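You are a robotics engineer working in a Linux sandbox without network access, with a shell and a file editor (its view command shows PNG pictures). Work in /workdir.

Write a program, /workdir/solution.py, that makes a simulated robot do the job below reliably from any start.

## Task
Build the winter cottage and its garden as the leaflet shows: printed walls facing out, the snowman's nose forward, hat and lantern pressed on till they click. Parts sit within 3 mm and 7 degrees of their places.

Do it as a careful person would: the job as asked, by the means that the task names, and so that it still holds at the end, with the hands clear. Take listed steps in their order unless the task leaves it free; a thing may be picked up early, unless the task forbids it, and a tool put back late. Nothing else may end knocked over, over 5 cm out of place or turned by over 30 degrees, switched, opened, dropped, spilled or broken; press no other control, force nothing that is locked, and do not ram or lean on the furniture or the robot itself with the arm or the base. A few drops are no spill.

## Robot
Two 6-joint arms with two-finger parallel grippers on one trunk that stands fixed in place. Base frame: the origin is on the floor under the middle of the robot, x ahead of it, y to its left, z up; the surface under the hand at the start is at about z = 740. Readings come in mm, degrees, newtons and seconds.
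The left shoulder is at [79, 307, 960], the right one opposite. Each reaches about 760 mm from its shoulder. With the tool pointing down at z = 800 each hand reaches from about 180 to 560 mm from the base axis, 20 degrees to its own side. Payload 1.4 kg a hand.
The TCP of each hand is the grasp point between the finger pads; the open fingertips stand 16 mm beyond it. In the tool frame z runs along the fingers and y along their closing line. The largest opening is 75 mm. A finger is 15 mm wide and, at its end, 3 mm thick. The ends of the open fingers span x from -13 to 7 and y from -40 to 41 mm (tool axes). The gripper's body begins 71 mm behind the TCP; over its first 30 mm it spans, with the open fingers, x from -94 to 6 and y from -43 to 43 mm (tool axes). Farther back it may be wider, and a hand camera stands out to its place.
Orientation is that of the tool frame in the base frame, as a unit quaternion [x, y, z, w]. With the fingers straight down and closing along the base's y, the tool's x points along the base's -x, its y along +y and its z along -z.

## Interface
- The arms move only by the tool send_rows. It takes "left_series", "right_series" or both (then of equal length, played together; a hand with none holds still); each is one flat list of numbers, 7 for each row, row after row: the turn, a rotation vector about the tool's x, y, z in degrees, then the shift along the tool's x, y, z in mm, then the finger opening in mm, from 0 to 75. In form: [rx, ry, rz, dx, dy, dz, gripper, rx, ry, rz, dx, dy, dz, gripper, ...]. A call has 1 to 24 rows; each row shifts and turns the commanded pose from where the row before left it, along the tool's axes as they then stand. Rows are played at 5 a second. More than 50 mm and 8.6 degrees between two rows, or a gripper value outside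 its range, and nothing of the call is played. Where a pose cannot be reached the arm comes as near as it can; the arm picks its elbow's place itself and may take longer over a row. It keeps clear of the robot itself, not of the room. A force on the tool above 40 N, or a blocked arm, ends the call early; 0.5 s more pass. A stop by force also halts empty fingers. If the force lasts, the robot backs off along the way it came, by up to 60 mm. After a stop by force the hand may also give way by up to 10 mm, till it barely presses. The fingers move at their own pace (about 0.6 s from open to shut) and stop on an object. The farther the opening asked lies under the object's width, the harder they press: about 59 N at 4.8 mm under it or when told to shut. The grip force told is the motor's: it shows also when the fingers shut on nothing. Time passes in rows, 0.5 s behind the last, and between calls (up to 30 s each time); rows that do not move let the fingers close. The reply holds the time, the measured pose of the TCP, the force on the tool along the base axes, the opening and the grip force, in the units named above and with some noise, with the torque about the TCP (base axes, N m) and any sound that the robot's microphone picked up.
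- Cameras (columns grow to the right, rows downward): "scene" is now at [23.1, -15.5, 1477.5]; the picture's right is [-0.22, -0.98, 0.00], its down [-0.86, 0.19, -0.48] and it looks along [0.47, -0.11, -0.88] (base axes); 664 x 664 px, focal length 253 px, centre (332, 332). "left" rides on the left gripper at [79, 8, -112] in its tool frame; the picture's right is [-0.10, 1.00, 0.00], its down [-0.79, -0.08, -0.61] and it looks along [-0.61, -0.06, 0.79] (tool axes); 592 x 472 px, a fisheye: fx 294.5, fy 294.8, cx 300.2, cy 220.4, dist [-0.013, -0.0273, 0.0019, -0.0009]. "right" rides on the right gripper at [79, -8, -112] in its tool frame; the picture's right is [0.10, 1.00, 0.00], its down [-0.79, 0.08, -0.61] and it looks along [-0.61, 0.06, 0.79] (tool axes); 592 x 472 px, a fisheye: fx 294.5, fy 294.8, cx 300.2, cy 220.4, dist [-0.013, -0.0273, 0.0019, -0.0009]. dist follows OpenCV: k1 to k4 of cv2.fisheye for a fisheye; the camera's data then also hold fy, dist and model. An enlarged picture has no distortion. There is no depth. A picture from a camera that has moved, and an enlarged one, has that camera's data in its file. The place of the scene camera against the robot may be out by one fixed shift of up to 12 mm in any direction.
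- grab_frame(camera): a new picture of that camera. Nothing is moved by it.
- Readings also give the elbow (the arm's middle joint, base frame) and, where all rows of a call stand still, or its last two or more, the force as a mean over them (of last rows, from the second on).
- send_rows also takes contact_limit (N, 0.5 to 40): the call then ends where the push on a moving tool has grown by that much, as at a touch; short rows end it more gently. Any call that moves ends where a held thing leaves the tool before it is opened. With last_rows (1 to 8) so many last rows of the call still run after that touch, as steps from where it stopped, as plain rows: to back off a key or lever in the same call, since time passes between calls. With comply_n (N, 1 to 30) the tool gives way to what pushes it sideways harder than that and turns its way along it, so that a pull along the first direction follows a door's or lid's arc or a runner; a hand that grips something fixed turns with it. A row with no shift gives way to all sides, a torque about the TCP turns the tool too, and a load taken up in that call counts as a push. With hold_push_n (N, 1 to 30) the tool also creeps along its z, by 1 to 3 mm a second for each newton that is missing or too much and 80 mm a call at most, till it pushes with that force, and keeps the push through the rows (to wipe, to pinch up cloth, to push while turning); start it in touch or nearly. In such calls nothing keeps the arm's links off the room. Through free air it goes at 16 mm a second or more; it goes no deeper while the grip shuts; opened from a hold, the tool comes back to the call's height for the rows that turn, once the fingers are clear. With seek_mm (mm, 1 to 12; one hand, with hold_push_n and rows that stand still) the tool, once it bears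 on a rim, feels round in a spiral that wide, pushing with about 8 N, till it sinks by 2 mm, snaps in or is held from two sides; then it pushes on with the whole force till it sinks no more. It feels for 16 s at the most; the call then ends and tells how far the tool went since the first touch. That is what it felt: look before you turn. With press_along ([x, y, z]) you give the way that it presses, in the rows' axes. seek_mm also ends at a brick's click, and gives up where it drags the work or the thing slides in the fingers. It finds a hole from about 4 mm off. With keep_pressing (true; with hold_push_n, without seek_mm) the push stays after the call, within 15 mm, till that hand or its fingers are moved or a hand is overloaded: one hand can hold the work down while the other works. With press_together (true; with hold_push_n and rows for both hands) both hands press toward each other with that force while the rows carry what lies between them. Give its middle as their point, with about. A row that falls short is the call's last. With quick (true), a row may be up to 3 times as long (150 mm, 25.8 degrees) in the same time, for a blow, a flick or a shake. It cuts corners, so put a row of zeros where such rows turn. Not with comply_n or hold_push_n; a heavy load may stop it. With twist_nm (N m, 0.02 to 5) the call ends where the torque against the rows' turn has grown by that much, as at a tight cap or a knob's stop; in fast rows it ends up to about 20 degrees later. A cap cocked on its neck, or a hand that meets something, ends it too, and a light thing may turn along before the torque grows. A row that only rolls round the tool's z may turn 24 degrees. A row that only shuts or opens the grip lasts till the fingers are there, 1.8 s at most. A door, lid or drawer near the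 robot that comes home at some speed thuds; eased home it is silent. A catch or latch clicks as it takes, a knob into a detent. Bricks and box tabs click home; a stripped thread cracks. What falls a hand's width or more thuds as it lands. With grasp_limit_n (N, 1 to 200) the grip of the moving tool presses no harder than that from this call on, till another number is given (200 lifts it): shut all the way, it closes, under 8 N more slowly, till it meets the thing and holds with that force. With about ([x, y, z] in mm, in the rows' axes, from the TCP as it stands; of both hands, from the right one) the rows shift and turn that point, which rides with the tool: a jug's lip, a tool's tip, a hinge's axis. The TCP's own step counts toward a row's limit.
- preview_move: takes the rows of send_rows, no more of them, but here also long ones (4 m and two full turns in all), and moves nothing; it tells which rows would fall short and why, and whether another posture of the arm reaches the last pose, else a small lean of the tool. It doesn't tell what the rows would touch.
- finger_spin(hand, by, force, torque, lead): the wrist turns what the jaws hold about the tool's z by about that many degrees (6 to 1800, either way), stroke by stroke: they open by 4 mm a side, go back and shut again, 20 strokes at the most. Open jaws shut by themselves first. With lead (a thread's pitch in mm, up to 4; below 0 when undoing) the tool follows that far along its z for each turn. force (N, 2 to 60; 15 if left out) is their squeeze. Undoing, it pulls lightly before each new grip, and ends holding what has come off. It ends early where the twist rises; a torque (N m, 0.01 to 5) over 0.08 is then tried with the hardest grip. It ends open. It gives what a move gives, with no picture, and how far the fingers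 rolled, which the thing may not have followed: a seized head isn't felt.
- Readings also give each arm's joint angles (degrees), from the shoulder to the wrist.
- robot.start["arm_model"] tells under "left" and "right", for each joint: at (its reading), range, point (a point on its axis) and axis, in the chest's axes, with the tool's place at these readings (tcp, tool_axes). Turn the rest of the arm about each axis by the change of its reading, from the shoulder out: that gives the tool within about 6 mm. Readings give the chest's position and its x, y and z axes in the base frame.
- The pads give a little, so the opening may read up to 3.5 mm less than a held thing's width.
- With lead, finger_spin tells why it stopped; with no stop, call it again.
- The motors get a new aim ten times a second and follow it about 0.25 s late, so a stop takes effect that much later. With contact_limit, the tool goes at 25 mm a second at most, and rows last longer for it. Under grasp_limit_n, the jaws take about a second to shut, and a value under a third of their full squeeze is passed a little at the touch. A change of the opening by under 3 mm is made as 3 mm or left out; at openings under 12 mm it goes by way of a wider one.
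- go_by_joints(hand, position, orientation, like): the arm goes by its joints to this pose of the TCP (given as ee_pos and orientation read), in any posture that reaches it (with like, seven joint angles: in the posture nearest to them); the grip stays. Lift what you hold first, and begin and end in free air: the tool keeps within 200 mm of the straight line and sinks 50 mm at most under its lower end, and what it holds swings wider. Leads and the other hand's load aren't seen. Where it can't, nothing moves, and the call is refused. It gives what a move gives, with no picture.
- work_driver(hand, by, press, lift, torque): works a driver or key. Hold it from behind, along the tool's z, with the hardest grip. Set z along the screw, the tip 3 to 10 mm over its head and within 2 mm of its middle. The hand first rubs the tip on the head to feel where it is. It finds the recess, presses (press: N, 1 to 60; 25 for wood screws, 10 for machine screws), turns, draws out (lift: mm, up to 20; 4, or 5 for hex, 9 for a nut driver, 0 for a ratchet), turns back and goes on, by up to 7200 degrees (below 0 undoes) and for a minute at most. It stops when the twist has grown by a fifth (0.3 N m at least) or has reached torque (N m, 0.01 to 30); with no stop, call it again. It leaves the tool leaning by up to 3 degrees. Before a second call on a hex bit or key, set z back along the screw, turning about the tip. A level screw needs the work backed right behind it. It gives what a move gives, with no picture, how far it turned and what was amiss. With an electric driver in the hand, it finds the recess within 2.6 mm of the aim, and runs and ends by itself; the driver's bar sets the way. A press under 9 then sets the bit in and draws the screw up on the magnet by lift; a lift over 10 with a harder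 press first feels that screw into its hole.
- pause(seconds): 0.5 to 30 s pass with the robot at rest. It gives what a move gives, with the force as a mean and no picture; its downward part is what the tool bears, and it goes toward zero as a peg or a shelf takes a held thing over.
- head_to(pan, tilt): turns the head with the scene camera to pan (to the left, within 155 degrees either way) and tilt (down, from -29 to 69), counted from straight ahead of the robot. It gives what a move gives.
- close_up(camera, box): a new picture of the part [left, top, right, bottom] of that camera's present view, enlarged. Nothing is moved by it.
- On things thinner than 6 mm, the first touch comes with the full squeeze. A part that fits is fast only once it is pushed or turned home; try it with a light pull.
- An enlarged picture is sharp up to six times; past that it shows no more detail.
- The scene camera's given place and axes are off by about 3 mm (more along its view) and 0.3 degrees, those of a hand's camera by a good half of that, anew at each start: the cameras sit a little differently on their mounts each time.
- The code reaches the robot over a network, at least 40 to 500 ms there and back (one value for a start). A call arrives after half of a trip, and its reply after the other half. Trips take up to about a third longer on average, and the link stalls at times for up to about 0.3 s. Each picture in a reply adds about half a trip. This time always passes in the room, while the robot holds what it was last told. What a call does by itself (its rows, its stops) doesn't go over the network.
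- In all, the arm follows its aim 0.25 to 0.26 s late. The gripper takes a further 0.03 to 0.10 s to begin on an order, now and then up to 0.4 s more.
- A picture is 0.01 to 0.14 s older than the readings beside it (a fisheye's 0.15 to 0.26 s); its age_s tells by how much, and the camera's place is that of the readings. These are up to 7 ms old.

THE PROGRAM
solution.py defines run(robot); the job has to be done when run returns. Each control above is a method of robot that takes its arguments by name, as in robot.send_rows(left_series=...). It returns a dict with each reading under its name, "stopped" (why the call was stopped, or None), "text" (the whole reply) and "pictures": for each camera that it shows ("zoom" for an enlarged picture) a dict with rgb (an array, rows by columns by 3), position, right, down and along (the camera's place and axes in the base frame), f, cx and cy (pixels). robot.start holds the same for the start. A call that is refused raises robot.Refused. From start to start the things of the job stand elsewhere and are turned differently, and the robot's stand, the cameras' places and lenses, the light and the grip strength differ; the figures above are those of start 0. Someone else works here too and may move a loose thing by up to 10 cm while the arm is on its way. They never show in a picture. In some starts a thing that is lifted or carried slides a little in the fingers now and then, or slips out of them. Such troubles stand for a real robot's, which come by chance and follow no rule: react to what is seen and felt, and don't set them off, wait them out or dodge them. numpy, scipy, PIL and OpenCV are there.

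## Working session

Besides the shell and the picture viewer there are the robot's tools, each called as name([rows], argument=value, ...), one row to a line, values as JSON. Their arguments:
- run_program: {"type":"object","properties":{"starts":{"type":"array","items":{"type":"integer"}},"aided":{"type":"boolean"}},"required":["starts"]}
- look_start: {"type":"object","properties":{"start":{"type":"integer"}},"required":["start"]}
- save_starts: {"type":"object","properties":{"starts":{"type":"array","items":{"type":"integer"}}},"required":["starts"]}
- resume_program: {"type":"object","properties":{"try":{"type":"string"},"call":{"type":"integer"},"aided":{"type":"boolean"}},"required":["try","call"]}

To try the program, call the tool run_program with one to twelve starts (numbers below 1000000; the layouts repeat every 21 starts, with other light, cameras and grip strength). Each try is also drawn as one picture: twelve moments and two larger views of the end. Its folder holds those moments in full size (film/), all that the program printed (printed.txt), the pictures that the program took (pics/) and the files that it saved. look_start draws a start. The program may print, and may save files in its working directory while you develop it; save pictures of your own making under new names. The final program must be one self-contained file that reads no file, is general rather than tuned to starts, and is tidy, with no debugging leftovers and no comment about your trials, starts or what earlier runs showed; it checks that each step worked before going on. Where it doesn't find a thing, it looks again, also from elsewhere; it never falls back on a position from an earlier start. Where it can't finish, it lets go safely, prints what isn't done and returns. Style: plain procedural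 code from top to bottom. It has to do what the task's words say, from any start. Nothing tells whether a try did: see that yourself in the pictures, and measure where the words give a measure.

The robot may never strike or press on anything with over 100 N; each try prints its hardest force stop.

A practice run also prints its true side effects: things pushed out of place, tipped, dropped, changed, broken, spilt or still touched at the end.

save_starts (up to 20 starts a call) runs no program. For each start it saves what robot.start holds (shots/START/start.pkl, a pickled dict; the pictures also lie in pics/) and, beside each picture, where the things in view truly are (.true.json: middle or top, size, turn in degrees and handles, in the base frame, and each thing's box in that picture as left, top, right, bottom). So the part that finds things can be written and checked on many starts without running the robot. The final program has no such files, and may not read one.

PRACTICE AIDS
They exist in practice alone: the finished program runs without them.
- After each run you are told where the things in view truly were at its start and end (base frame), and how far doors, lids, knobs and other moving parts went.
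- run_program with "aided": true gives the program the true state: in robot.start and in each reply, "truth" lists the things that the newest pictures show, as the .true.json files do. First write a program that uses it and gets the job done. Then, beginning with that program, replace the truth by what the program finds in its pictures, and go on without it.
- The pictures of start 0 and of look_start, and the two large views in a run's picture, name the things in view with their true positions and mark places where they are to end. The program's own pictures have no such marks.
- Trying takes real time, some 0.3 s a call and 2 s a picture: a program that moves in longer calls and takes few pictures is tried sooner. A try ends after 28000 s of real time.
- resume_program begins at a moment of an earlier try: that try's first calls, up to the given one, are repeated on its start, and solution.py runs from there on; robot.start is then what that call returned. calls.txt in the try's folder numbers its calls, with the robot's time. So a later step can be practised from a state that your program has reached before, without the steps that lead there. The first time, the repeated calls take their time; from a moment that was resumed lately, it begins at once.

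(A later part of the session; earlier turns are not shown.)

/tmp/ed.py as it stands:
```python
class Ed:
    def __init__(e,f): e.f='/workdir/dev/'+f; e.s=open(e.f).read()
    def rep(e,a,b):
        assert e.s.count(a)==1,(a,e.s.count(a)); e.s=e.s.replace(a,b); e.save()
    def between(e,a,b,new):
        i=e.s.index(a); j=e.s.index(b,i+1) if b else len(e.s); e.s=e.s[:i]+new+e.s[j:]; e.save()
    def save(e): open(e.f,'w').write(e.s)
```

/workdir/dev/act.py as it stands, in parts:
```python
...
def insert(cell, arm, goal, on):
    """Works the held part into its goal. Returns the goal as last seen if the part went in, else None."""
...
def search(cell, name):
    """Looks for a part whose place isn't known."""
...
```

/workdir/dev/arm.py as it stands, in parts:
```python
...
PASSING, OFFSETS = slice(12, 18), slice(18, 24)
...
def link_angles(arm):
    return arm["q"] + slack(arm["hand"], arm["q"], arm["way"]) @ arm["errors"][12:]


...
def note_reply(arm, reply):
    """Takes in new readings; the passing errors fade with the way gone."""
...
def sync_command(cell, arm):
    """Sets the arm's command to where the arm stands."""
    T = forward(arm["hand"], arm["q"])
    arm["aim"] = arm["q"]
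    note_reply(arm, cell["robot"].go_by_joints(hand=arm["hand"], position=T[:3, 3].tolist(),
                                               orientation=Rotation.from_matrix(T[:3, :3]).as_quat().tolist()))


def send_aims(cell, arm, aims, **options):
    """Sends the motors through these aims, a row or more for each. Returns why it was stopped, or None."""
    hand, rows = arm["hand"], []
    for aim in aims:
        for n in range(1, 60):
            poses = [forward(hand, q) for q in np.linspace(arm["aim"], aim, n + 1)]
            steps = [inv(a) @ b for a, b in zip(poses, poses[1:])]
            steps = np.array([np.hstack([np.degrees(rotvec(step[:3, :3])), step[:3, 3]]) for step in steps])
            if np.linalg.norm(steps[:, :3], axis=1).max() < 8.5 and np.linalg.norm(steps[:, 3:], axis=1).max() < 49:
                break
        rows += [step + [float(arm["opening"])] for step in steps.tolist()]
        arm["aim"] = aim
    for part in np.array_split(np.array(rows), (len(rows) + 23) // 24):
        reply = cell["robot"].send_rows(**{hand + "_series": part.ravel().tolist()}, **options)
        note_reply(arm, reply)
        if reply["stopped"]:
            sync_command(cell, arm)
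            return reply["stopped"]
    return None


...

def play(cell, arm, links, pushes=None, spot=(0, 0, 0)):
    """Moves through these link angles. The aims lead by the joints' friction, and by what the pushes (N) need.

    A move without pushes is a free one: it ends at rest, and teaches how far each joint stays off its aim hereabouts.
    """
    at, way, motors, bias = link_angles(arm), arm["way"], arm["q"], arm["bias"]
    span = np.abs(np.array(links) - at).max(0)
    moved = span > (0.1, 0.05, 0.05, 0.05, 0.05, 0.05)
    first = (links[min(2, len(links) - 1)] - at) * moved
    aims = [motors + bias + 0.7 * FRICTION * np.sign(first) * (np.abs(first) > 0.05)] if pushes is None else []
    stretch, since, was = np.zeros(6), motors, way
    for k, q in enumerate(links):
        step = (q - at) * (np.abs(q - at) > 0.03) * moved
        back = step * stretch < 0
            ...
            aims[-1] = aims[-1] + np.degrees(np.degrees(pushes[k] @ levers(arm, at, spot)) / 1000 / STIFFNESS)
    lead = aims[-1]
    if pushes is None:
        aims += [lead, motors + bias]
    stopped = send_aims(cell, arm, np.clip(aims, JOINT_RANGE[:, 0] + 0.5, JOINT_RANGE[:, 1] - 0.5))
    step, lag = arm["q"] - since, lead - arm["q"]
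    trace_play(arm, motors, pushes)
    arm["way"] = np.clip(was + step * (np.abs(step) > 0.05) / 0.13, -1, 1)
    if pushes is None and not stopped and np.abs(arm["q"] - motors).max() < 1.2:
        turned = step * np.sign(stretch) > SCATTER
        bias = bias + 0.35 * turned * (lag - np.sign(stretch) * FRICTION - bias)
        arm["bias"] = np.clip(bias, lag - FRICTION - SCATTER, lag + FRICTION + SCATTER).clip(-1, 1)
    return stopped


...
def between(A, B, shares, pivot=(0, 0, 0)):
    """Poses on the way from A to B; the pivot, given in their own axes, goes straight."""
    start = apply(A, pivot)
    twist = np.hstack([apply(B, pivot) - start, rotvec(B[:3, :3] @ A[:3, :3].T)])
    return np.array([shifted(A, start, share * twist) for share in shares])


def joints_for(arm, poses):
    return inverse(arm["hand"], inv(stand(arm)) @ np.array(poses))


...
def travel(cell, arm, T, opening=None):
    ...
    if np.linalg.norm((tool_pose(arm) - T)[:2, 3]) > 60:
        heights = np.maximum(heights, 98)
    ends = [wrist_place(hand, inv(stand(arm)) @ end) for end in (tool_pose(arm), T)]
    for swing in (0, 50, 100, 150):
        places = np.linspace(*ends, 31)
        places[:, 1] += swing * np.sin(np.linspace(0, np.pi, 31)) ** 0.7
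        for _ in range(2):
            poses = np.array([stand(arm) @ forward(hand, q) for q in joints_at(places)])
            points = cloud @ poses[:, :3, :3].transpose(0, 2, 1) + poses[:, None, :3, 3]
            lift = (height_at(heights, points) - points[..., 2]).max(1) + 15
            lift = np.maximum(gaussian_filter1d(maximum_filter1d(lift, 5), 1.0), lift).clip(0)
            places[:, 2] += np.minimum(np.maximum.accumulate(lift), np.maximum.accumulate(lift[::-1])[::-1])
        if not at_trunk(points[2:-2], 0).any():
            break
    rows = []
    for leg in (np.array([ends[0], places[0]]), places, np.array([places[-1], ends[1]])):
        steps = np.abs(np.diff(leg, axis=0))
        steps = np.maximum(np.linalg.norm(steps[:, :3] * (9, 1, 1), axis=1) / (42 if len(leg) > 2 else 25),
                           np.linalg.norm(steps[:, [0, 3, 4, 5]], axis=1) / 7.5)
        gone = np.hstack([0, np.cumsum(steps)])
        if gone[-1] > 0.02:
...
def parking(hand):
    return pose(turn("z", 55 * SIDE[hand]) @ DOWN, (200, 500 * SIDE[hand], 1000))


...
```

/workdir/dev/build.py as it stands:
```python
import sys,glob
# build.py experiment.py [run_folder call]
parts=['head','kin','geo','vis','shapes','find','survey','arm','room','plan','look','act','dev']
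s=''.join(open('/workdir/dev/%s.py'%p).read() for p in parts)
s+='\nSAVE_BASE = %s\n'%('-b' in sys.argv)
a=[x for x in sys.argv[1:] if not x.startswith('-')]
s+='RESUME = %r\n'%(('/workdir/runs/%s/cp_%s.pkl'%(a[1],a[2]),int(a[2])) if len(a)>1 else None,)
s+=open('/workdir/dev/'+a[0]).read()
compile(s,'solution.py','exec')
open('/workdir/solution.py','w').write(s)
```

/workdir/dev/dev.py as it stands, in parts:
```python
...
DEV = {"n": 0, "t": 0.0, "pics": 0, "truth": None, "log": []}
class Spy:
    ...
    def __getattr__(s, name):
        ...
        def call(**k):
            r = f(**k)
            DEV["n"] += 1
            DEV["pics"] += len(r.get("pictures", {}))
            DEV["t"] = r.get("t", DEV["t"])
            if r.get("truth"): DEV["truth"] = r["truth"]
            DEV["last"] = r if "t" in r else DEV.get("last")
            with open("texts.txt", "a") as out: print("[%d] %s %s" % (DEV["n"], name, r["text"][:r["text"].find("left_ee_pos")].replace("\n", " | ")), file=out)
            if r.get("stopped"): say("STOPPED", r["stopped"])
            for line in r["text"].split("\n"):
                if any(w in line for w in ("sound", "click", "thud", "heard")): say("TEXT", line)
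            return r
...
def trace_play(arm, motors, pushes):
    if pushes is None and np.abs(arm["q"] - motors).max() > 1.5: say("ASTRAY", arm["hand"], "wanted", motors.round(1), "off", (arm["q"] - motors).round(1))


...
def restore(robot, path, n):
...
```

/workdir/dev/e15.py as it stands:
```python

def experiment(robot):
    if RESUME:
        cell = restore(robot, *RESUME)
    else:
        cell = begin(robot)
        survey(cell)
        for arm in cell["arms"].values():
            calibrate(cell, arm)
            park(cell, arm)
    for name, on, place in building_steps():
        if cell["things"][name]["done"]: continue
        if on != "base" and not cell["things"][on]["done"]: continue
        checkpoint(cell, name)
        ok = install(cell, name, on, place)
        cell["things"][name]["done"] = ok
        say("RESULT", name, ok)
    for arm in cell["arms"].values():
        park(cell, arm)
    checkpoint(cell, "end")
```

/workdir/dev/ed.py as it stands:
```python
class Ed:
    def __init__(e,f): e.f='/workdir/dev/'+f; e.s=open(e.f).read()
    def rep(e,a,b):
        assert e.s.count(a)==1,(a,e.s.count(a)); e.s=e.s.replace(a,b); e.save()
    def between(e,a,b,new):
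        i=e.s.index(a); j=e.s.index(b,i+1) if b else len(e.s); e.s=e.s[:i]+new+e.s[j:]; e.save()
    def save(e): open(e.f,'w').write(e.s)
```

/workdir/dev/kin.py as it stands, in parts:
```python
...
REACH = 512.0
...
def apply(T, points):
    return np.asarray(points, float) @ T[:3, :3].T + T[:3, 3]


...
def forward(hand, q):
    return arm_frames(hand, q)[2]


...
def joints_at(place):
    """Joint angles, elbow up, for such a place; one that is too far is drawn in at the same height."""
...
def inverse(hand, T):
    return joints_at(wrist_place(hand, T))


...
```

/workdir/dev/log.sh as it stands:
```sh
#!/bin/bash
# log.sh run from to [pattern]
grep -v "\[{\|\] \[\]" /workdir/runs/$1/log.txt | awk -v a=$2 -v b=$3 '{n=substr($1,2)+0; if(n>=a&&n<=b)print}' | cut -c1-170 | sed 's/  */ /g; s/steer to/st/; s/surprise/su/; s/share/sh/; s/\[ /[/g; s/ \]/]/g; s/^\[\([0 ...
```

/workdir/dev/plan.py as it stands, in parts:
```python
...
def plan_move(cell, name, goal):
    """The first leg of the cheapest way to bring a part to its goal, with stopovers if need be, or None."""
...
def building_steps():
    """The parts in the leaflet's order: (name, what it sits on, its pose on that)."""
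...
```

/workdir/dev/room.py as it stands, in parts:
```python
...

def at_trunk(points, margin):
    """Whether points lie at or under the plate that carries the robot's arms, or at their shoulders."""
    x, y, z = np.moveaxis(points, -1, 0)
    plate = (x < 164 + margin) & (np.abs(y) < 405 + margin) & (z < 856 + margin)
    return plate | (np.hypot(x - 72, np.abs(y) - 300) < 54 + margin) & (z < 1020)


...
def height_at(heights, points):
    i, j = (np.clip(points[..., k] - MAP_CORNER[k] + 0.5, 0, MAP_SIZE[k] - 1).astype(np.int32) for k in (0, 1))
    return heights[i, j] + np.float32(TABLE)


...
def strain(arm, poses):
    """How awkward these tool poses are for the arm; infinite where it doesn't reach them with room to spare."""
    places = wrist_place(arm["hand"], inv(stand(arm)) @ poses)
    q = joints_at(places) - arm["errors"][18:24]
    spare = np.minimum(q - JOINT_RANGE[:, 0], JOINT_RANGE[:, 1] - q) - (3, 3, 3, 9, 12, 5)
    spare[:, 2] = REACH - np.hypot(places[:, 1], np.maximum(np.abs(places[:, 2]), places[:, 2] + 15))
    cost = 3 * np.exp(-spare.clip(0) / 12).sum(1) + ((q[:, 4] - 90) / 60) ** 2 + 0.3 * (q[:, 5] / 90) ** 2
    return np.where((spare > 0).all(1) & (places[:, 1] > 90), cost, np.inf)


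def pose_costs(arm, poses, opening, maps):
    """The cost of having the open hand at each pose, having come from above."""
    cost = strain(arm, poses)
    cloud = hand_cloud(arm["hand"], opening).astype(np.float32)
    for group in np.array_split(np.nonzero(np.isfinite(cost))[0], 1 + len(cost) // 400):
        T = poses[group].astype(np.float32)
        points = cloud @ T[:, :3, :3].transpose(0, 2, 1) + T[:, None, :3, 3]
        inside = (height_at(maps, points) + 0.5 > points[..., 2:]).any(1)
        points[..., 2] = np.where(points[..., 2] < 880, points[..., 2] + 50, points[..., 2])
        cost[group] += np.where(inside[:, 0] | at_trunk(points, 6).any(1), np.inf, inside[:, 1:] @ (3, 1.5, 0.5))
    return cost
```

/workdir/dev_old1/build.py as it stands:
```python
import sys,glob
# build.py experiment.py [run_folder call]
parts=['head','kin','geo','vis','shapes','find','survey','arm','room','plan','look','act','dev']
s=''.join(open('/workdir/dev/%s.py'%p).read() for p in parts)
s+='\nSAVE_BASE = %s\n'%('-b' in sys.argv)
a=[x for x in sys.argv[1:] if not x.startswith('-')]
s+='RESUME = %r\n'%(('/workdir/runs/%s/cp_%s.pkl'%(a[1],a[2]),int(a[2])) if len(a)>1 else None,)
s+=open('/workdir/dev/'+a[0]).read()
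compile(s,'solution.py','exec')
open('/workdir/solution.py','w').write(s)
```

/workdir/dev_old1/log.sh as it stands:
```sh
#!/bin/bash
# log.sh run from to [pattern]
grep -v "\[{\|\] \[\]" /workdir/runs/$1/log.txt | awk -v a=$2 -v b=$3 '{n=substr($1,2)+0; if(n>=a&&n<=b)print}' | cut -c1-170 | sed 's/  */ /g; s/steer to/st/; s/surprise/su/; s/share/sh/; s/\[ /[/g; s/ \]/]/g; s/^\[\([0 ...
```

```bash
cd /workdir/dev; python3 - <<'EOF'
from ed import Ed
e=Ed('room.py')
e.rep('''def at_trunk(points, margin):
    """Whether points lie at or under the plate that carries the robot's arms, or at their shoulders."""
    x, y, z = np.moveaxis(points, -1, 0)
    plate = (x < 164 + margin) & (np.abs(y) < 405 + margin) & (z < 856 + margin)
    return plate | (np.hypot(x - 72, np.abs(y) - 300) < 54 + margin) & (z < 1020)
''','''def placed(poses, cloud):
    return cloud @ poses[:, :3, :3].transpose(0, 2, 1) + poses[:, None, :3, 3]


def at_trunk(points, margin):
    """Whether any of each row of points lies at or under the plate that carries the arms, or at their shoulders."""
    x, y, z = np.moveaxis(points, -1, 0)
    plate = (x < 164 + margin) & (np.abs(y) < 405 + margin) & (z < 860 + margin)
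    return (plate | (np.hypot(x - 72, np.abs(y) - 300) < 54 + margin) & (z < 1020)).any(-1)


def meets_trunk(arm, poses, cloud):
    """Whether the hand at each pose is too near the robot's body, either truly or as its motors read it."""
    points = placed(poses, cloud)
    meets = at_trunk(points, -4)
    for k in np.nonzero(at_trunk(points, 40) & ~meets)[0]:
        meets[k] = at_trunk(apply(forward(arm["hand"], joints_for(arm, poses[k]) - arm["errors"][OFFSETS]), cloud), 9)
    return meets
''')
e.rep('''    spare[:, 2] = REACH''','''    spare[:, 0] = np.minimum(spare[:, 0], 2 * (82 - q[:, 0]))
    spare[:, 2] = REACH''')
e.rep('q = joints_at(places) - arm["errors"][18:24]','q = joints_at(places) - arm["errors"][OFFSETS]')
e.between('''        T = poses[group].astype(np.float32)''',None,'''        points = placed(poses[group].astype(np.float32), cloud)
        inside = (height_at(maps, points) + 0.5 > points[..., 2:]).any(1)
        cost[group] += np.where(inside[:, 0], np.inf, inside[:, 1:] @ (3, 1.5, 0.5))
        group = group[~inside[:, 0]]
        cost[group[meets_trunk(arm, poses[group], cloud[::4])]] = np.inf
    return cost
''')
e=Ed('arm.py')
e.rep('''            points = cloud @ poses[:, :3, :3].transpose(0, 2, 1) + poses[:, None, :3, 3]
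''','''            points = placed(poses, cloud)
''')
e.rep('''        if not at_trunk(points[2:-2], 0).any():''','''        if not meets_trunk(arm, poses[2:-2], cloud[::2]).any():''')
e.between('''    T = forward(arm["hand"], arm["q"])
    arm["aim"] = arm["q"]''','def send_aims','''    T, arm["aim"] = forward(arm["hand"], arm["q"]), arm["q"]
    note_reply(arm, cell["robot"].go_by_joints(hand=arm["hand"], position=T[:3, 3].tolist(), like=np.insert(arm["q"], 2, 0).tolist(),
                                               orientation=Rotation.from_matrix(T[:3, :3]).as_quat().tolist()))


''')
e.rep('''def play(cell, arm, links, pushes=None, spot=(0, 0, 0)):''','''def play(cell, arm, links, pushes=None, spot=(0, 0, 0), again=True):''')
e.rep('''    if pushes is None and not stopped and np.abs(arm["q"] - motors).max() < 1.2:
''','''    if pushes is None and not stopped and np.abs(arm["q"] - motors).max() > 1.2:
        sync_command(cell, arm)
        if again and np.abs(arm["q"] - motors).max() < 8:
            return play(cell, arm, np.linspace(link_angles(arm), links[-1], 5)[1:], again=False)
    elif pushes is None and not stopped:
''')
e.rep('''teaches how far each joint stays off its aim hereabouts.
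''','''teaches how far each joint stays off its aim hereabouts.
    Where it ends far off, a row has fallen short: the command is then set anew, and the rest is tried again.
''')
e=Ed('dev.py')
e.rep('.max() > 1.5','.max() > 1.2')
e.rep('''            with open("texts.txt", "a") as out: print("[%d] %s %s" % (DEV["n"], name, r["text"][:r["text"].find("left_ee_pos")].replace("\\n", " | ")), file=out)
''','')
EOF
cat > /tmp/t1.py <<'EOF'
import sys; sys.path.insert(0,'/workdir/dev')
from lib import *
import time
class R: pass
cell=restore(None,'/workdir/runs/022_start3/cp_44.pkl',44)
for name,on,place in building_steps()[:3]:
    t=time.time()
    m=plan_move(cell,name,cell['things'][on]['T']@place)
    print(name,m['hand'],m['on'],m['cost'],inverse(m['hand'],m['tool']),time.time()-t)
for h,arm in cell['arms'].items(): print(strain(arm,parking(h)[None]), inverse(h,parking(h)))
EOF
cd /tmp; python3 t1.py
```

```text
tea light right goal 0.4440117593634436 [ 41.6   13.36 145.97  11.85  85.24 -28.03] 0.4104464054107666
door gable left goal 1.9293942806551638 [  4.26  37.69  91.46  48.44  75.22 -80.37] 0.2219226360321045
window gable left goal 6.842553466733308 [  9.42  52.41  66.86  69.01 118.97 106.59] 0.15124988555908203
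[inf] [-55.01   3.57  96.37  80.06  90.    -0.01]
[inf] [-55.01   3.57  96.37  80.06  90.    -0.01]
```

```bash
cd /workdir/dev; sed -i 's/(200, 500 \* SIDE\[hand\], 1000)/(215, 520 * SIDE[hand], 965)/' arm.py; cd /tmp; python3 t1.py | tail -1; cd /workdir/dev; python3 build.py e15.py
```

```text
[2.39] [-54.86   9.01  98.26  72.73  90.     0.14]
```

run_program(starts=[0,2,3,13], aided=true)

```text
start 0: the program ran to its end; ended at 1909 s after 1040 calls; force stops 1, the hardest at 40 N; side effects: cot back on the floor; picture: runs/025_start0/film.png
truly, at the start (base frame, mm): snowy garden base middle [529.0, -127.0, 749.0], turned -89.0 degrees; door gable middle [563.0, 191.0, 800.0], turned -91.0 degrees; window gable middle [603.0, 190.0, 800.0], turned -91.0 degrees; side wall middle [483.0, 193.0, 780.0], turned -91.0 degrees; side wall middle [523.0, 192.0, 780.0], turned -91.0 degrees; picket fence middle [481.0, 89.0, 767.0], turned -91.0 degrees; picket fence middle [521.0, 88.0, 767.0], turned -91.0 degrees; picket fence middle [561.0, 87.0, 767.0], turned -91.0 degrees; picket fence middle [601.0, 86.0, 767.0], turned -91.0 degrees; cottage roof middle [365.0, 117.0, 778.0], turned 95.0 degrees; battery tea light middle [320.0, -8.0, 758.0], turned -101.0 degrees; green paper tree middle [394.0, -213.0, 788.0], turned -12.0 degrees; teal paper tree middle [349.0, -382.0, 779.0], turned 179.0 degrees; gold paper tree middle [389.0, -319.0, 770.0], turned 101.0 degrees; snowman body middle [571.0, -509.0, 772.0], turned -165.0 degrees; snowman head middle [369.0, -146.0, 749.0], turned 153.0 degrees
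truly, at the end (base frame, mm): snowy garden base middle [509.0, -116.0, 749.0], turned -89.0 degrees; door gable middle [507.0, -116.0, 802.0], turned -89.0 degrees; window gable middle [341.0, 112.0, 1.0], turned -154.0 degrees; side wall middle [545.0, -151.0, 782.0], turned 1.0 degrees; side wall middle [543.0, -79.0, 782.0], turned -179.0 degrees; picket fence middle [477.0, -233.0, 769.0], turned -178.0 degrees; picket fence middle [472.0, 1.0, 769.0], turned 2.0 degrees; picket fence middle [434.0, -185.0, 769.0], turned -88.0 degrees; picket fence middle [431.0, -50.0, 769.0], turned -88.0 degrees; cottage roof middle [547.0, -115.0, 841.0], turned 92.0 degrees; green paper tree middle [562.0, -20.0, 796.0], turned -20.0 degrees; teal paper tree middle [567.0, -208.0, 787.0], turned -150.0 degrees; gold paper tree middle [491.0, -39.0, 778.0], turned -168.0 degrees; snowman body middle [477.0, -186.0, 780.0], turned -105.0 degrees; snowman head middle [473.0, -187.0, 797.0], turned -89.0 degrees; lamp post middle [470.0, -79.0, 783.0], turned -37.0 degrees

start 2: the program ran to its end; ended at 1284 s after 673 calls; force stops 0; side effects: none; picture: runs/025_start2/film.png
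truly, at the start (base frame, mm): snowy garden base middle [436.0, -49.0, 749.0], turned -95.0 degrees; door gable middle [456.0, 260.0, 800.0], turned -87.0 degrees; window gable middle [495.0, 262.0, 800.0], turned -87.0 degrees; side wall middle [376.0, 255.0, 780.0], turned -87.0 degrees; side wall middle [416.0, 258.0, 780.0], turned -87.0 degrees; picket fence middle [382.0, 151.0, 767.0], turned -87.0 degrees; picket fence middle [422.0, 154.0, 767.0], turned -87.0 degrees; picket fence middle [462.0, 156.0, 767.0], turned -87.0 degrees; picket fence middle [502.0, 159.0, 767.0], turned -87.0 degrees; cottage roof middle [259.0, 193.0, 778.0], turned -86.0 degrees; battery tea light middle [248.0, 28.0, 758.0], turned -26.0 degrees; green paper tree middle [291.0, -320.0, 788.0], turned -99.0 degrees; teal paper tree middle [304.0, -235.0, 779.0], turned -44.0 degrees; snowman body middle [309.0, -401.0, 772.0], turned -17.0 degrees; snowman head middle [280.0, -138.0, 749.0], turned 177.0 degrees; lamp post middle [508.0, -304.0, 780.0], turned -142.0 degrees
truly, at the end (base frame, mm): snowy garden base middle [436.0, -49.0, 749.0], turned -95.0 degrees; door gable middle [434.0, -49.0, 802.0], turned -95.0 degrees; window gable middle [508.0, -56.0, 802.0], turned 85.0 degrees; side wall middle [474.0, -14.0, 782.0], turned 175.0 degrees; picket fence middle [391.0, -162.0, 769.0], turned 175.0 degrees; picket fence middle [413.0, 71.0, 769.0], turned -5.0 degrees; picket fence middle [354.0, -109.0, 769.0], turned -95.0 degrees; picket fence middle [366.0, 26.0, 769.0], turned -96.0 degrees; cottage roof middle [470.0, -52.0, 845.0], turned -95.0 degrees; green paper tree middle [501.0, 39.0, 796.0], turned -96.0 degrees; teal paper tree middle [482.0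, -148.0, 787.0], turned -72.0 degrees; gold paper tree middle [427.0, 31.0, 778.0], turned -29.0 degrees; snowman body middle [395.0, -115.0, 780.0], turned 78.0 degrees; lamp post middle [402.0, -7.0, 783.0], turned 72.0 degrees; gate post middle [362.0, -19.0, 775.0], turned -95.0 degrees; gate post middle [358.0, -65.0, 775.0], turned -5.0 degrees

start 3: the program ran to its end; ended at 2221 s after 1087 calls; force stops 0; side effects: none; picture: runs/025_start3/film.png
truly, at the start (base frame, mm): snowy garden base middle [396.0, -67.0, 749.0], turned -97.0 degrees; door gable middle [463.0, 265.0, 800.0], turned -85.0 degrees; window gable middle [502.0, 268.0, 800.0], turned -85.0 degrees; side wall middle [383.0, 258.0, 780.0], turned -85.0 degrees; side wall middle [423.0, 261.0, 780.0], turned -85.0 degrees; picket fence middle [392.0, 154.0, 767.0], turned -85.0 degrees; picket fence middle [432.0, 158.0, 767.0], turned -85.0 degrees; picket fence middle [472.0, 161.0, 767.0], turned -85.0 degrees; picket fence middle [512.0, 165.0, 767.0], turned -85.0 degrees; cottage roof middle [251.0, 168.0, 778.0], turned -99.0 degrees; battery tea light middle [223.0, -159.0, 758.0], turned -81.0 degrees; green paper tree middle [654.0, -246.0, 788.0], turned -159.0 degrees; teal paper tree middle [597.0, -476.0, 779.0], turned 110.0 degrees; gold paper tree middle [388.0, -434.0, 770.0], turned 168.0 degrees; snowman body middle [582.0, -237.0, 772.0], turned 9.0 degrees; snowman head middle [238.0, 1.0, 749.0], turned -95.0 degrees
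truly, at the end (base frame, mm): snowy garden base middle [396.0, -67.0, 749.0], turned -97.0 degrees; door gable middle [393.0, -66.0, 802.0], turned -97.0 degrees; window gable middle [468.0, -76.0, 802.0], turned 83.0 degrees; side wall middle [426.0, -110.0, 782.0], turned -7.0 degrees; side wall middle [435.0, -33.0, 782.0], turned 173.0 degrees; picket fence middle [347.0, -179.0, 769.0], turned 172.0 degrees; picket fence middle [377.0, 53.0, 769.0], turned -7.0 degrees; picket fence middle [311.0, -125.0, 769.0], turned -97.0 degrees; picket fence middle [236.0, -17.0, 760.0], turned -85.0 degrees; cottage roof middle [430.0, -71.0, 845.0], turned -97.0 degrees; green paper tree middle [463.0, 19.0, 796.0], turned 173.0 degrees; teal paper tree middle [439.0, -167.0, 787.0], turned 152.0 degrees; gold paper tree middle [390.0, 13.0, 778.0], turned -89.0 degrees; snowman body middle [353.0, -131.0, 780.0], turned 43.0 degrees; snowman head middle [350.0, -130.0, 797.0], turned -110.0 degrees; lamp post middle [363.0, -24.0, 783.0], turned -146.0 degrees

start 13: the program ran to its end; ended at 1211 s after 625 calls; force stops 0; side effects: none; picture: runs/025_start13/film.png
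truly, at the start (base frame, mm): snowy garden base middle [470.0, -60.0, 749.0], turned -90.0 degrees; door gable middle [518.0, 258.0, 800.0], turned -90.0 degrees; window gable middle [558.0, 258.0, 800.0], turned -90.0 degrees; side wall middle [438.0, 258.0, 780.0], turned -90.0 degrees; side wall middle [478.0, 258.0, 780.0], turned -90.0 degrees; picket fence middle [438.0, 154.0, 767.0], turned -90.0 degrees; picket fence middle [478.0, 154.0, 767.0], turned -90.0 degrees; picket fence middle [518.0, 154.0, 767.0], turned -90.0 degrees; picket fence middle [558.0, 154.0, 767.0], turned -90.0 degrees; cottage roof middle [301.0, 184.0, 778.0], turned -18.0 degrees; battery tea light middle [330.0, 13.0, 758.0], turned -85.0 degrees; green paper tree middle [594.0, -191.0, 788.0], turned 3.0 degrees; teal paper tree middle [693.0, -326.0, 779.0], turned 136.0 degrees; gold paper tree middle [320.0, -208.0, 770.0], turned 3.0 degrees; snowman body middle [712.0, -447.0, 772.0], turned -165.0 degrees; snowman head middle [358.0, -353.0, 749.0], turned 156.0 degrees
truly, at the end (base frame, mm): snowy garden base middle [470.0, -60.0, 749.0], turned -90.0 degrees; door gable middle [467.0, -60.0, 802.0], turned -90.0 degrees; window gable middle [539.0, -60.0, 802.0], turned 90.0 degrees; side wall middle [505.0, -21.0, 782.0], turned -180.0 degrees; picket fence middle [436.0, -177.0, 769.0], turned 0.0 degrees; picket fence middle [436.0, 57.0, 769.0], turned 0.0 degrees; picket fence middle [394.0, -128.0, 769.0], turned -90.0 degrees; picket fence middle [394.0, 8.0, 769.0], turned 90.0 degrees; cottage roof middle [504.0, -60.0, 845.0], turned -90.0 degrees; green paper tree middle [525.0, 34.0, 796.0], turned -7.0 degrees; teal paper tree middle [525.0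, -154.0, 787.0], turned 156.0 degrees; gold paper tree middle [454.0, 17.0, 778.0], turned 73.0 degrees; snowman body middle [436.0, -130.0, 780.0], turned -112.0 degrees; lamp post middle [432.0, -23.0, 783.0], turned -46.0 degrees; gate post middle [394.0, -37.0, 775.0], turned -90.0 degrees; gate post middle [394.0, -83.0, 775.0], turned 0.0 degrees
```

```bash
cd /workdir; cat > dev/sum.sh <<'EOF'
#!/bin/bash
# sum.sh run : one line per part
python3 - "$@" <<'PY'
import sys,re,glob
for d in sorted(glob.glob('/workdir/runs/%s*'%sys.argv[1])):
    print('==',d.split('/')[-1]); cur=''
    for l in open(d+'/log.txt'):
        m=re.match(r'\[(\d+) (\d+)s\] (.*)',l)
        if not m: continue
        n,t,x=m.groups()
        if x.startswith('CHECKPOINT'):
            if cur: print(cur)
            cur='%s %s:'%(n,x[11:].split(' cpu')[0])
        elif x.startswith('plan '):
            w=re.search(r'(left|right) (\w+) ([\d.e+]+)',x); cur+=' %s%s%.0f'%(w[1][0].upper(),'' if w[2]=='goal' else '>'+w[2],float(w[3]))
        elif x.startswith('IN '): w=x.split(); cur+=' in%s(%s)'%(w[-3],w[-1])
        elif x.startswith('RESULT'): cur+=' FAIL'*x.endswith('False')
        elif x.startswith('TEXT'): cur+=' "'+x[12:]+'"'
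        elif x.startswith('DRAG'): cur+=' drag-'+x.split()[1]
        elif x.split()[0] in('GAVE','LOST','MISSED','STOPPED','CRASH','NO','search','ASTRAY','BAD','ODD'): cur+=' %s@%s'%(x.split()[0],n)
    print(cur)
PY
EOF
chmod +x dev/sum.sh; dev/sum.sh 025
```

```text
== 025_start0
43 tea light: R1 in0(-1.4)
64 door gable: L9 STOPPED@76 ASTRAY@77 in0(0.7)
90 window gable: drag-base ASTRAY@93 drag-rack L>base38 ASTRAY@120 in0(1.4) drag-base R>base22 in0(1.4) L10 GAVE@211 GAVE@311 ASTRAY@312 GAVE@316 ASTRAY@317 ASTRAY@327 ASTRAY@341 ASTRAY@345 ASTRAY@355 ASTRAY@366 ASTRAY@368 ASTRAY@381 ASTRAY@383 ASTRAY@392 ASTRAY@408 ASTRAY@413 ASTRAY@417 ASTRAY@420 ASTRAY@423 ASTRAY@425 ASTRAY@430 ASTRAY@432 ASTRAY@437 ASTRAY@444 ASTRAY@449 GAVE@459 ASTRAY@461 "thud" ASTRAY@467 search@476 FAIL
477 side wall 1: L>base12 in0(0.4) R1 in0(0.8)
524 side wall 2: L>base13 in0(0.3) R2 in0(0.1)
571 roof: R2 in0(-1.5)
597 green tree: R2 in0(0.0)
618 teal tree: R1 in0(-0.8)
647 gold tree: R2 ASTRAY@655 ASTRAY@657 in0(-0.8)
674 snowman body: R2 in1(0.1)
708 lamp post: R2 in0(-1.4)
730 lantern: L9 "snap" in4(-0.7)
788 snowman head: L>None15 R3 in0(-1.6)
834 hat: R2 "snap" in1(0.1)
862 gate post 1: R2 in0(-0.8)
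884 gate post 2: R1 in0(-0.9)
906 fence 1: R5 ASTRAY@907 ASTRAY@909 ASTRAY@916 ASTRAY@918 in0(0.2)
934 fence 2: L1 in0(-1.6)
958 fence 3: L5 GAVE@971 in0(-1.1) R6 in0(0.6)
1012 fence 4: L3 in0(-0.4)
1040 end:
== 025_start13
45 tea light: R1 in0(-0.8)
67 door gable: L5 in0(0.7)
91 window gable: L>base18 ASTRAY@92 ASTRAY@97 in0(0.5) R4 in0(0.2) ASTRAY@137 ASTRAY@139
142 side wall 1: L>base15 in1(0.4) R4 in0(0.9)
199 side wall 2: L8 ASTRAY@211 in0(0.8) ASTRAY@230
234 roof: R2 in0(-1.5)
260 green tree: R3 in1(0.2)
296 teal tree: R4 in0(-1.4)
317 gold tree: R2 in0(-1.1)
342 snowman body: R6 in0(-1.3)
363 lamp post: R3 in0(-0.5)
388 lantern: R11 "snap" in1(-0.7)
421 snowman head: R4 in0(-1.1)
446 hat: R2 "snap" in0(0.0)
468 gate post 1: R3 in0(-1.1)
490 gate post 2: R1 in0(-0.0)
513 fence 1: L8 in0(1.8)
540 fence 2: L1 in0(-0.1)
563 fence 3: L3 in0(0.3)
587 fence 4: L4 MISSED@598 L9 in0(0.5)
625 end:
== 025_start2
42 tea light: R1 in0(-2.5)
65 door gable: L4 ASTRAY@76 in0(1.4)
91 window gable: L>base14 in0(0.6) R2 MISSED@122 R8 in0(0.9)
147 side wall 1: L>base15 in0(0.3) R4 in1(-0.3)
205 side wall 2: L6 in0(1.4)
235 roof: R2 in0(-0.8)
259 green tree: R2 ASTRAY@271 in0(1.4) ASTRAY@283
287 teal tree: R0 in0(-0.3)
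312 gold tree: R4 in0(-0.7)
337 snowman body: R2 in0(-2.0)
361 lamp post: R2 in0(-1.1)
385 lantern: R10 "snap" in0(-1.9)
411 snowman head: L5 ASTRAY@415 in0(-0.3)
440 hat: R3 "snap" in0(0.4)
468 gate post 1: R4 in0(-0.7)
491 gate post 2: R1 in0(-1.4)
517 fence 1: R2 ASTRAY@518 in2(0.2)
554 fence 2: L1 in1(0.4)
585 fence 3: L3 GAVE@598 in0(0.4) R3 MISSED@622 L8 in0(0.9)
650 fence 4: L3 in0(0.2)
673 end:
== 025_start3
45 tea light: R0 search@58 L1 in0(-1.4)
84 door gable: L2 in0(-0.4)
107 window gable: L7 in0(1.4)
134 side wall 1: L6 ASTRAY@142 ASTRAY@144 in0(1.0)
166 side wall 2: L5 in0(1.4)
194 roof: R2 MISSED@203 L2 in0(-2.1)
227 green tree: R4 in0(0.6)
251 teal tree: R2 in0(0.2)
274 gold tree: R1 in0(-0.3)
297 snowman body: R2 in0(-0.9)
325 lamp post: R1 in1(-0.1)
359 lantern: R12 R18 "snap" in1(-3.3)
396 snowman head: R>None14 R3 R8 in0(-1.0)
444 hat: R2 "snap" in0(-0.2)
470 gate post 1: R4 in0(-0.2)
494 gate post 2: R1 in0(-0.3)
518 fence 1: R3 in0(0.5)
542 fence 2: L1 in1(0.5)
573 fence 3: L2 in0(0.7)
596 fence 4: L3 GAVE@727 GAVE@853 GAVE@958 GAVE@1072 search@1086 FAIL
1087 end:
```

View /workdir/runs/025_start13/film.png

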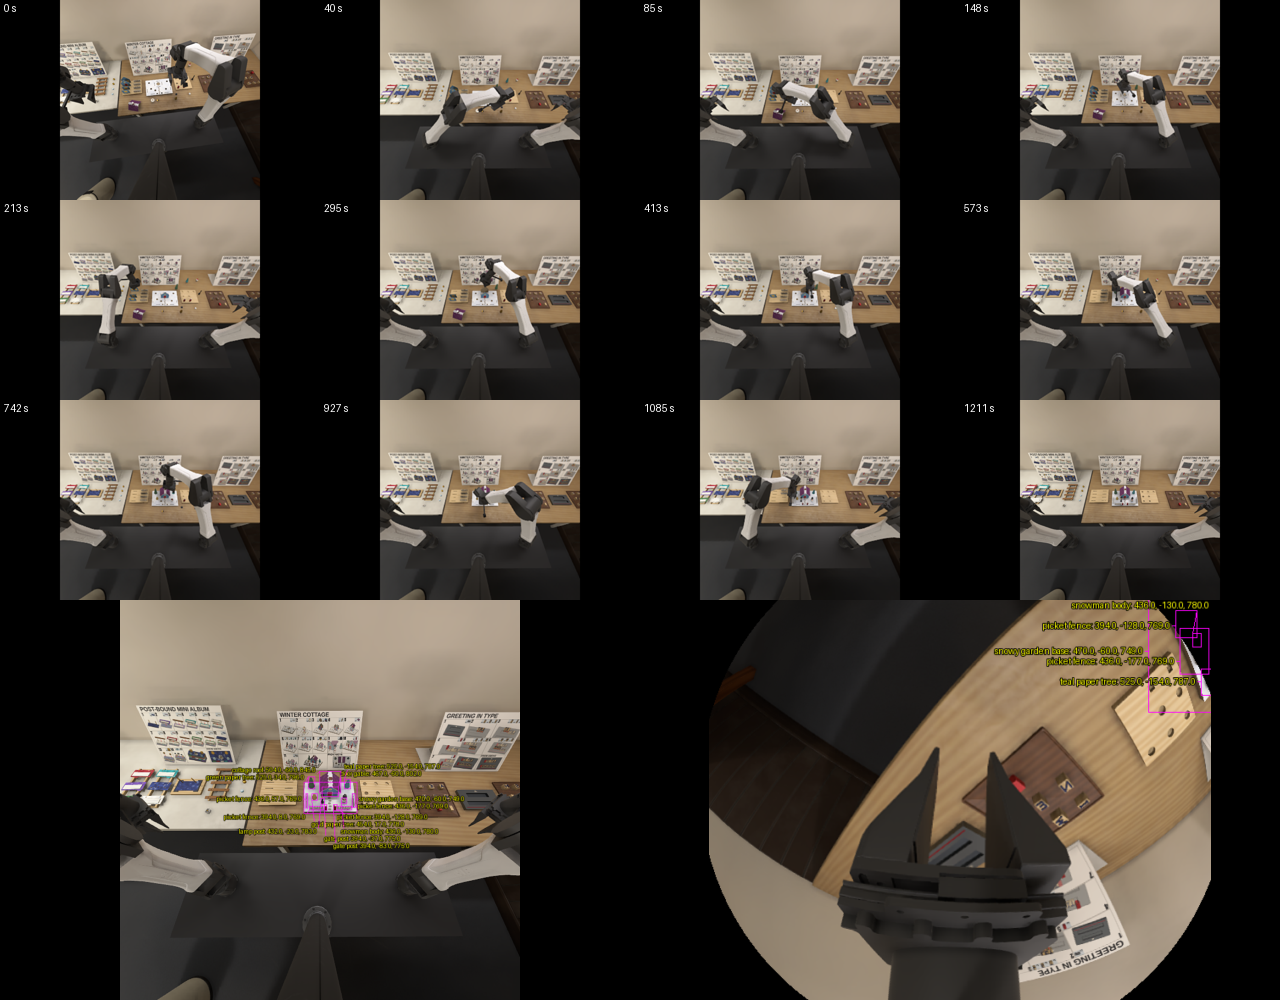

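```bash
cd /workdir; dev/log.sh 025_start0 64 90 | cut -c1-150; echo; dev/log.sh 025_start0 90 215 "plan|DRAG|dragged|ASTRAY|IN |GAVE|dip to|gripped" | cut -c1-130 | head -42
```

```text
64 CHECKPOINT door gable cpu 12
64 plan door gable left goal 9.4 [2. 66. 47. 67. 40. -90.]
69 fit rack sh 0.82 n 1458 su 0.6 d [-0. 0.8 0.6] [-0.1 0.1 0.1]
70 fit door gable sh 0.96 n 177 col 0.00 su 1.1 d [0. 0.4 -0.3] [-0.3 0. 0.]
71 inch 3.52 [1.1 -0.2 3.3 0. -0.1 -0.]
72 inch 0.75 [0.1 -0.3 0.7 0. 0.1 -0.1] asked [0. 0.41 0. 0. 0. 0.] got [0.01 0.47 -0.27 0.32 -0. -0.1]
73 gripped door gable 2.2 36.5
76 STOPPED stopped in row 6 (left hand): the force on the tool passed its limit at 40 N (the readings are from after the stop); the commanded pose is 
77 ASTRAY left wanted [36. 66.7 41.2 32.1 52.2 -39.6] off [-0.6 1.8 -13.6 20.8 -0.1 -1.2]
79 fit base sh 0.36 n 818 su 4.1 d [9.6 -2.4 6.1] [-0.6 -1.2 0.1]
79 fit base sh 0.47 n 836 su 2.2 d [9.6 -6.6 6.] [-1. -1.4 0.]
79 fit base sh 0.59 n 826 su 0.9 d [9.5 -7.6 3.7] [-0.4 -0.2 -0.2]
79 fit held door gable sh 0.92 n 148 col 0.00 su 0.9 d [0.4 0.4 -0.3] [-0.4 0. 0.]
81 fit base sh 0.92 n 356 su 3.6 d [-5.9 6.4 -2.2] [0.2 0.1 0.1]
81 fit base sh 0.96 n 357 su 3.1 d [-6.1 6.6 -2.1] [0.2 0. 0.2]
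81 inch 5.88 [3.6 -4.5 1.1 0. 0.2 -0.1]
82 inch 0.98 [0.5 -0.6 -0.5 0.2 0. -0.4] asked [0. -0.71 2.19 0. 0. -1.47] got [-0.01 -0.39 2.33 -0.48 -0.02 -1.29]
83 dip to [2.5 2.2 11.5 -4. 5.] off [3.1 2.3 11.]
83 touch -0.6 trim [0. 0. -0.6]
84 st [0. 0. 4.] off [2. -1.6 1.4] [-16.2, 10.1, 0.2] 2.2
85 st [1. -0.8 -2.] off [1.1 -0.6 0.7] [4.1, -3.5, 2.0] 2.2
85 IN door gable attempt 0 high 0.7
89 fit door gable sh 0.45 n 196 col 0.00 su 2.6 d [1. 0. 2.5] [-0.3 -2.6 -0.3]
89 RESULT door gable True
90 CHECKPOINT window gable cpu 14
90 DRAG base door gable right [-48.43 5.56] -89.40230189055998

90 DRAG base door gable right [-48.43 5.56] -89.40230189055998
93 ASTRAY right wanted [16.5 58.9 37.9 78.2 68.6 -71.2] off [-0.2 -0.2 1.3 -1. -0.1 0.1]
97 DRAG rack side wall 1 left [-28.09 -0.5] -71.30245567368667
106 gripped side wall 1 2.2 36.7
111 dragged [514.94 127.32] -72.32031527201738
111 plan window gable left base 37.9 [10. 56. 59. 56. 72. -61.]
117 gripped window gable 2.2 36.1
120 ASTRAY left wanted [42.4 57.3 50.4 53.5 75.2 -44.5] off [-0.1 0.5 -2.5 0.6 0.4 0.1]
128 dip to [2.5 2.2 11.5 -4. 5.] off [2.1 2.4 9.8]
131 dip to [2.5 2.2 11.5 -4. 5.] off [2.8 1.4 10.5]
133 IN window gable attempt 0 high 1.4
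137 DRAG base window gable right [-23.23 5.42] -89.40230189055998
145 gripped window gable 2.2 35.7
150 dragged [520.8 -133.14] -88.71176024242584
150 plan window gable right base 21.9 [29. 41. 85. 44. 73. -60.]
155 gripped window gable 2.2 36.4
164 dip to [2.5 2.2 11.5 -4. 5.] off [0.5 2.3 9.3]
167 dip to [2.5 2.2 11.5 -4. 5.] off [2.5 1.8 11.6]
169 IN window gable attempt 0 high 1.4
173 plan window gable left goal 10.3 [49. 45. 111. -36. 136. 22.]
181 gripped window gable 2.2 36.8
191 dip to [-2.5 2.2 11.5 4. 5.] off [-3.8 0.1 10.2]
199 dip to [2.5 2.2 11.5 -4. 5.] off [2.7 1.3 12.1]
206 dip to [2.5 -2.2 11.5 -4. -5.] off [3.3 -1.7 12.9]
211 GAVE UP window gable
```

```bash
cd /workdir; dev/log.sh 025_start3 596 645 | cut -c1-130; grep -h ASTRAY runs/025_start{2,3,13}/log.txt | cut -c1-130 | sed 's/  */ /g'
```

```text
596 CHECKPOINT fence 4 cpu 48
596 plan fence 4 left goal 2.7 [12. 51. 77. 44. 66. -71.]
599 fit rack sh 0.82 n 250 su 1.0 d [0.2 -1.3 0.2] [-0. -0.1 -0.8]
600 fit fence 4 sh 0.71 n 183 col 0.69 su 0.4 d [0. -0.1 0.2] [0.1 0. -0.]
601 inch 1.01 [1. -0.2 -0.2 0. -0. 0.]
602 gripped fence 4 2.6 34.6
607 fit base sh 0.74 n 226 su 3.0 d [1.6 5.4 0.2] [0.1 0.1 0.5]
607 fit held fence 4 sh 0.46 n 102 col 0.00 su 1.2 d [0.4 -0.1 -0.1] [-0.2 0.6 -0.4]
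607 fit held fence 4 sh 0.61 n 101 col 0.00 su 2.1 d [0.7 2. 1.6] [12.9 -1.8 -1.5]
609 fit base sh 0.95 n 84 su 0.8 d [0.4 0.9 -0.3] [0.1 0. 0.]
609 inch 0.45 [-0.3 0.1 0.3 -0.1 0. 0.]
610 dip to [-2.5 2.2 11.5 4. 5.] off [-1.4 3.7 13.3]
610 touch 1.7 trim [-0.5 -0.1 1.6]
611 inch 0.28 [-0.2 -0. 0.1 0. -0. -0.1]
612 dip to [-2.5 2.2 11.5 4. 5.] off [-2.5 3.8 12.3]
613 st [0. 0. 4.] off [-1.1 2.4 12.2] [-2.1, 3.9, 12.3] 2.6
614 st [-1.1 2.4 16.] off [-2.2 1.6 15.3] [0.4, 1.2, -2.8] 2.6
617 fit base sh 0.94 n 71 su 0.6 d [-0.5 -0.1 0.2] [-0. 0. -0.1]
617 fit held fence 4 sh 0.72 n 103 col 0.00 su 1.6 d [-0.1 0.3 -1.] [-1.6 0.2 -0.4]
617 inch 2.41 [2.3 -0.4 -0.5 -0.6 -0.1 -0.1]
618 inch 1.13 [0.9 0.1 -0. -0.5 0.2 0.4] asked [0. -0.46 0. 0. 0. 1.9] got [-0.03 -0.43 -0. -0.02 0.08 1.6]
619 inch 0.90 [-0.1 0.2 -0. -0.5 0.4 0.6] asked [0. 0. 0. 0. 0. 0.62] got [-0.03 0.01 -0.03 0.08 -0.08 0.69]
620 dip to [-2.5 -2.2 11.5 4. -5.] off [-2.2 -2.7 10.6]
620 touch -0.9 trim [-0.4 -0.1 1.1]
621 st [0. 0. 4.] off [4. 6.2 11.7] [-2.0, 2.1, 9.3] 2.6
622 st [4. 6.2 16.] off [3.6 4.7 14.7] [-5.4, 3.5, 0.8] 2.6
625 fit base sh 0.88 n 126 su 1.1 d [-0.3 0.4 0.4] [0.1 0.2 -0.]
625 fit held fence 4 sh 0.62 n 99 col 0.00 su 0.4 d [-0.1 0.1 0.1] [0.4 0.1 0.1]
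625 inch 1.07 [0.5 -0.6 0.3 0.6 0.1 0.3]
626 inch 0.77 [0.2 0.2 -0.2 0.6 0. 0.3] asked [0. 0.17 0. 0.31 0. -0.4] got [0.04 0.26 0.2 0.01 0.21 -0.2]
627 dip to [2.5 2.2 11.5 -4. 5.] off [2.5 3.8 13.2]
627 touch 1.7 trim [-0.6 -0.1 1.8]
628 st [0. 0. 4.] off [3.9 1.5 11.9] [-1.4, 1.8, 8.8] 2.6
629 st [3.9 1.5 16.] off [2.9 -0.8 15.] [-0.5, 0.6, -3.3] 2.6
632 fit base sh 0.91 n 106 su 1.0 d [0.1 0.2 -0.8] [0. -0. 0.1]
632 fit held fence 4 sh 0.61 n 105 col 0.00 su 1.4 d [-0.2 0.2 -0.9] [-1.5 0.2 0.]
632 inch 1.10 [-0.7 -0.4 -0.2 -0.7 -0. -0.1]
633 inch 0.66 [0.1 0.3 0.2 -0.5 -0.2 -0.1] asked [0. -0.29 0. 0. 0.25 0.] got [0.11 -0.59 0.04 0.02 0.59 0.01]
634 dip to [2.5 -2.2 11.5 -4. -5.] off [1.8 -0.2 10.7]
634 touch -0.8 trim [-0.5 -0.1 1.5]
635 st [0. 0. 4.] off [-2.5 -0.7 5.] [-3.3, 2.3, 7.7] 2.6
636 st [-1.3 -0.4 -2.] off [-2.9 -0.6 4.5] [-1.5, 1.7, 12.5] 2.7
637 st [0 0 -2 0 0] off [-2.3 -0.1 5.1] [2.6, -1.3, 7.3] 2.6
638 st [-2.3 -0.1 16.] off [-4.2 -1. 15.9] [2.9, -2.8, -4.8] 2.6
641 fit base sh 0.95 n 80 su 0.5 d [-0.3 0. 0.2] [0. 0. 0.]
641 fit held fence 4 sh 0.61 n 103 col 0.00 su 0.6 d [0. 0.2 -0.3] [-0.5 0.3 0.]
641 inch 3.47 [-2.8 2. 0.2 0.4 0.1 0.1]
642 inch 0.39 [0.1 -0.2 -0.2 0.3 -0.2 -0.1] asked [0. 0.32 0. -0.79 0. -0.44] got [0.01 0.49 -0.01 -0.8 -0.01 -0.6]
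643 dip to [-2.5 2.2 11.5 4. 5.] off [-2.6 2.7 11.1]
643 touch -0.4 trim [-0.5 -0.1 1.4]
644 st [0. 0. 4.] off [3. 0.5 6.4] [2.9, -1.3, 5.1] 2.6
645 st [1.5 0.3 -2.] off [4.1 -0.4 5.4] [-2.1, 2.6, 10.5] 2.7
[76 174s] ASTRAY left wanted [ 38.3 57.8 51.4 62.5 69. -55.7] off [ 0.1 -0.9 1.7 -0.5 0.3 0.2]
[271 550s] ASTRAY right wanted [39.3 72. 28.3 59.3 92.1 2.3] off [ 0.1 -0.3 -1.2 0.2 -0. -0.3]
[283 567s] ASTRAY right wanted [39.5 66.9 24.3 67.9 92.3 2.1] off [-0. -0.7 1.6 -1.6 0. -0. ]
[415 813s] ASTRAY left wanted [ 57. 46.9 83.5 33.3 68.8 -42.2] off [-0.3 -0.4 1.2 0. -0.4 -0.1]
[518 988s] ASTRAY right wanted [ 55.3 65.6 38.9 54.9 78.4 -38.4] off [ 0.1 1.5 -1. 0.5 0.5 0.2]
[142 336s] ASTRAY left wanted [ 49.7 65.9 24.3 73.6 103.2 39.4] off [ 0.1 -1.4 4.1 -1.8 0.3 0.2]
[144 340s] ASTRAY left wanted [ 49.6 65.9 24.3 73.6 103.2 39.4] off [ 0.2 1.5 -2.9 1.9 0.2 -0. ]
[92 206s] ASTRAY left wanted [ 5.9 64.2 28.1 87.8 79.1 -82.2] off [-0.1 -1.2 1.2 -1.2 -0. -0.1]
[97 213s] ASTRAY left wanted [ 6.1 62.6 46. 71.6 79.4 -82.2] off [-0. -0.5 1.3 -0.7 0.1 0. ]
[137 294s] ASTRAY right wanted [ 22.3 63.1 32.1 73.3 63.4 -66.8] off [-0.1 -0.9 1.8 -1.3 -0. -0. ]
[139 298s] ASTRAY right wanted [ 22.2 63.1 32.1 73.3 63.4 -66.8] off [-0.1 -0.5 1.3 -1. 0. -0. ]
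[211 447s] ASTRAY left wanted [ 36.2 66.3 24.5 74. 100.7 36.2] off [-0. 1.3 -3.7 2.3 -0. 0. ]
[230 479s] ASTRAY left wanted [ 36.1 69.2 28.3 66.6 100.5 36.1] off [ 0. -0.5 1.6 -1. -0.1 -0. ]
```

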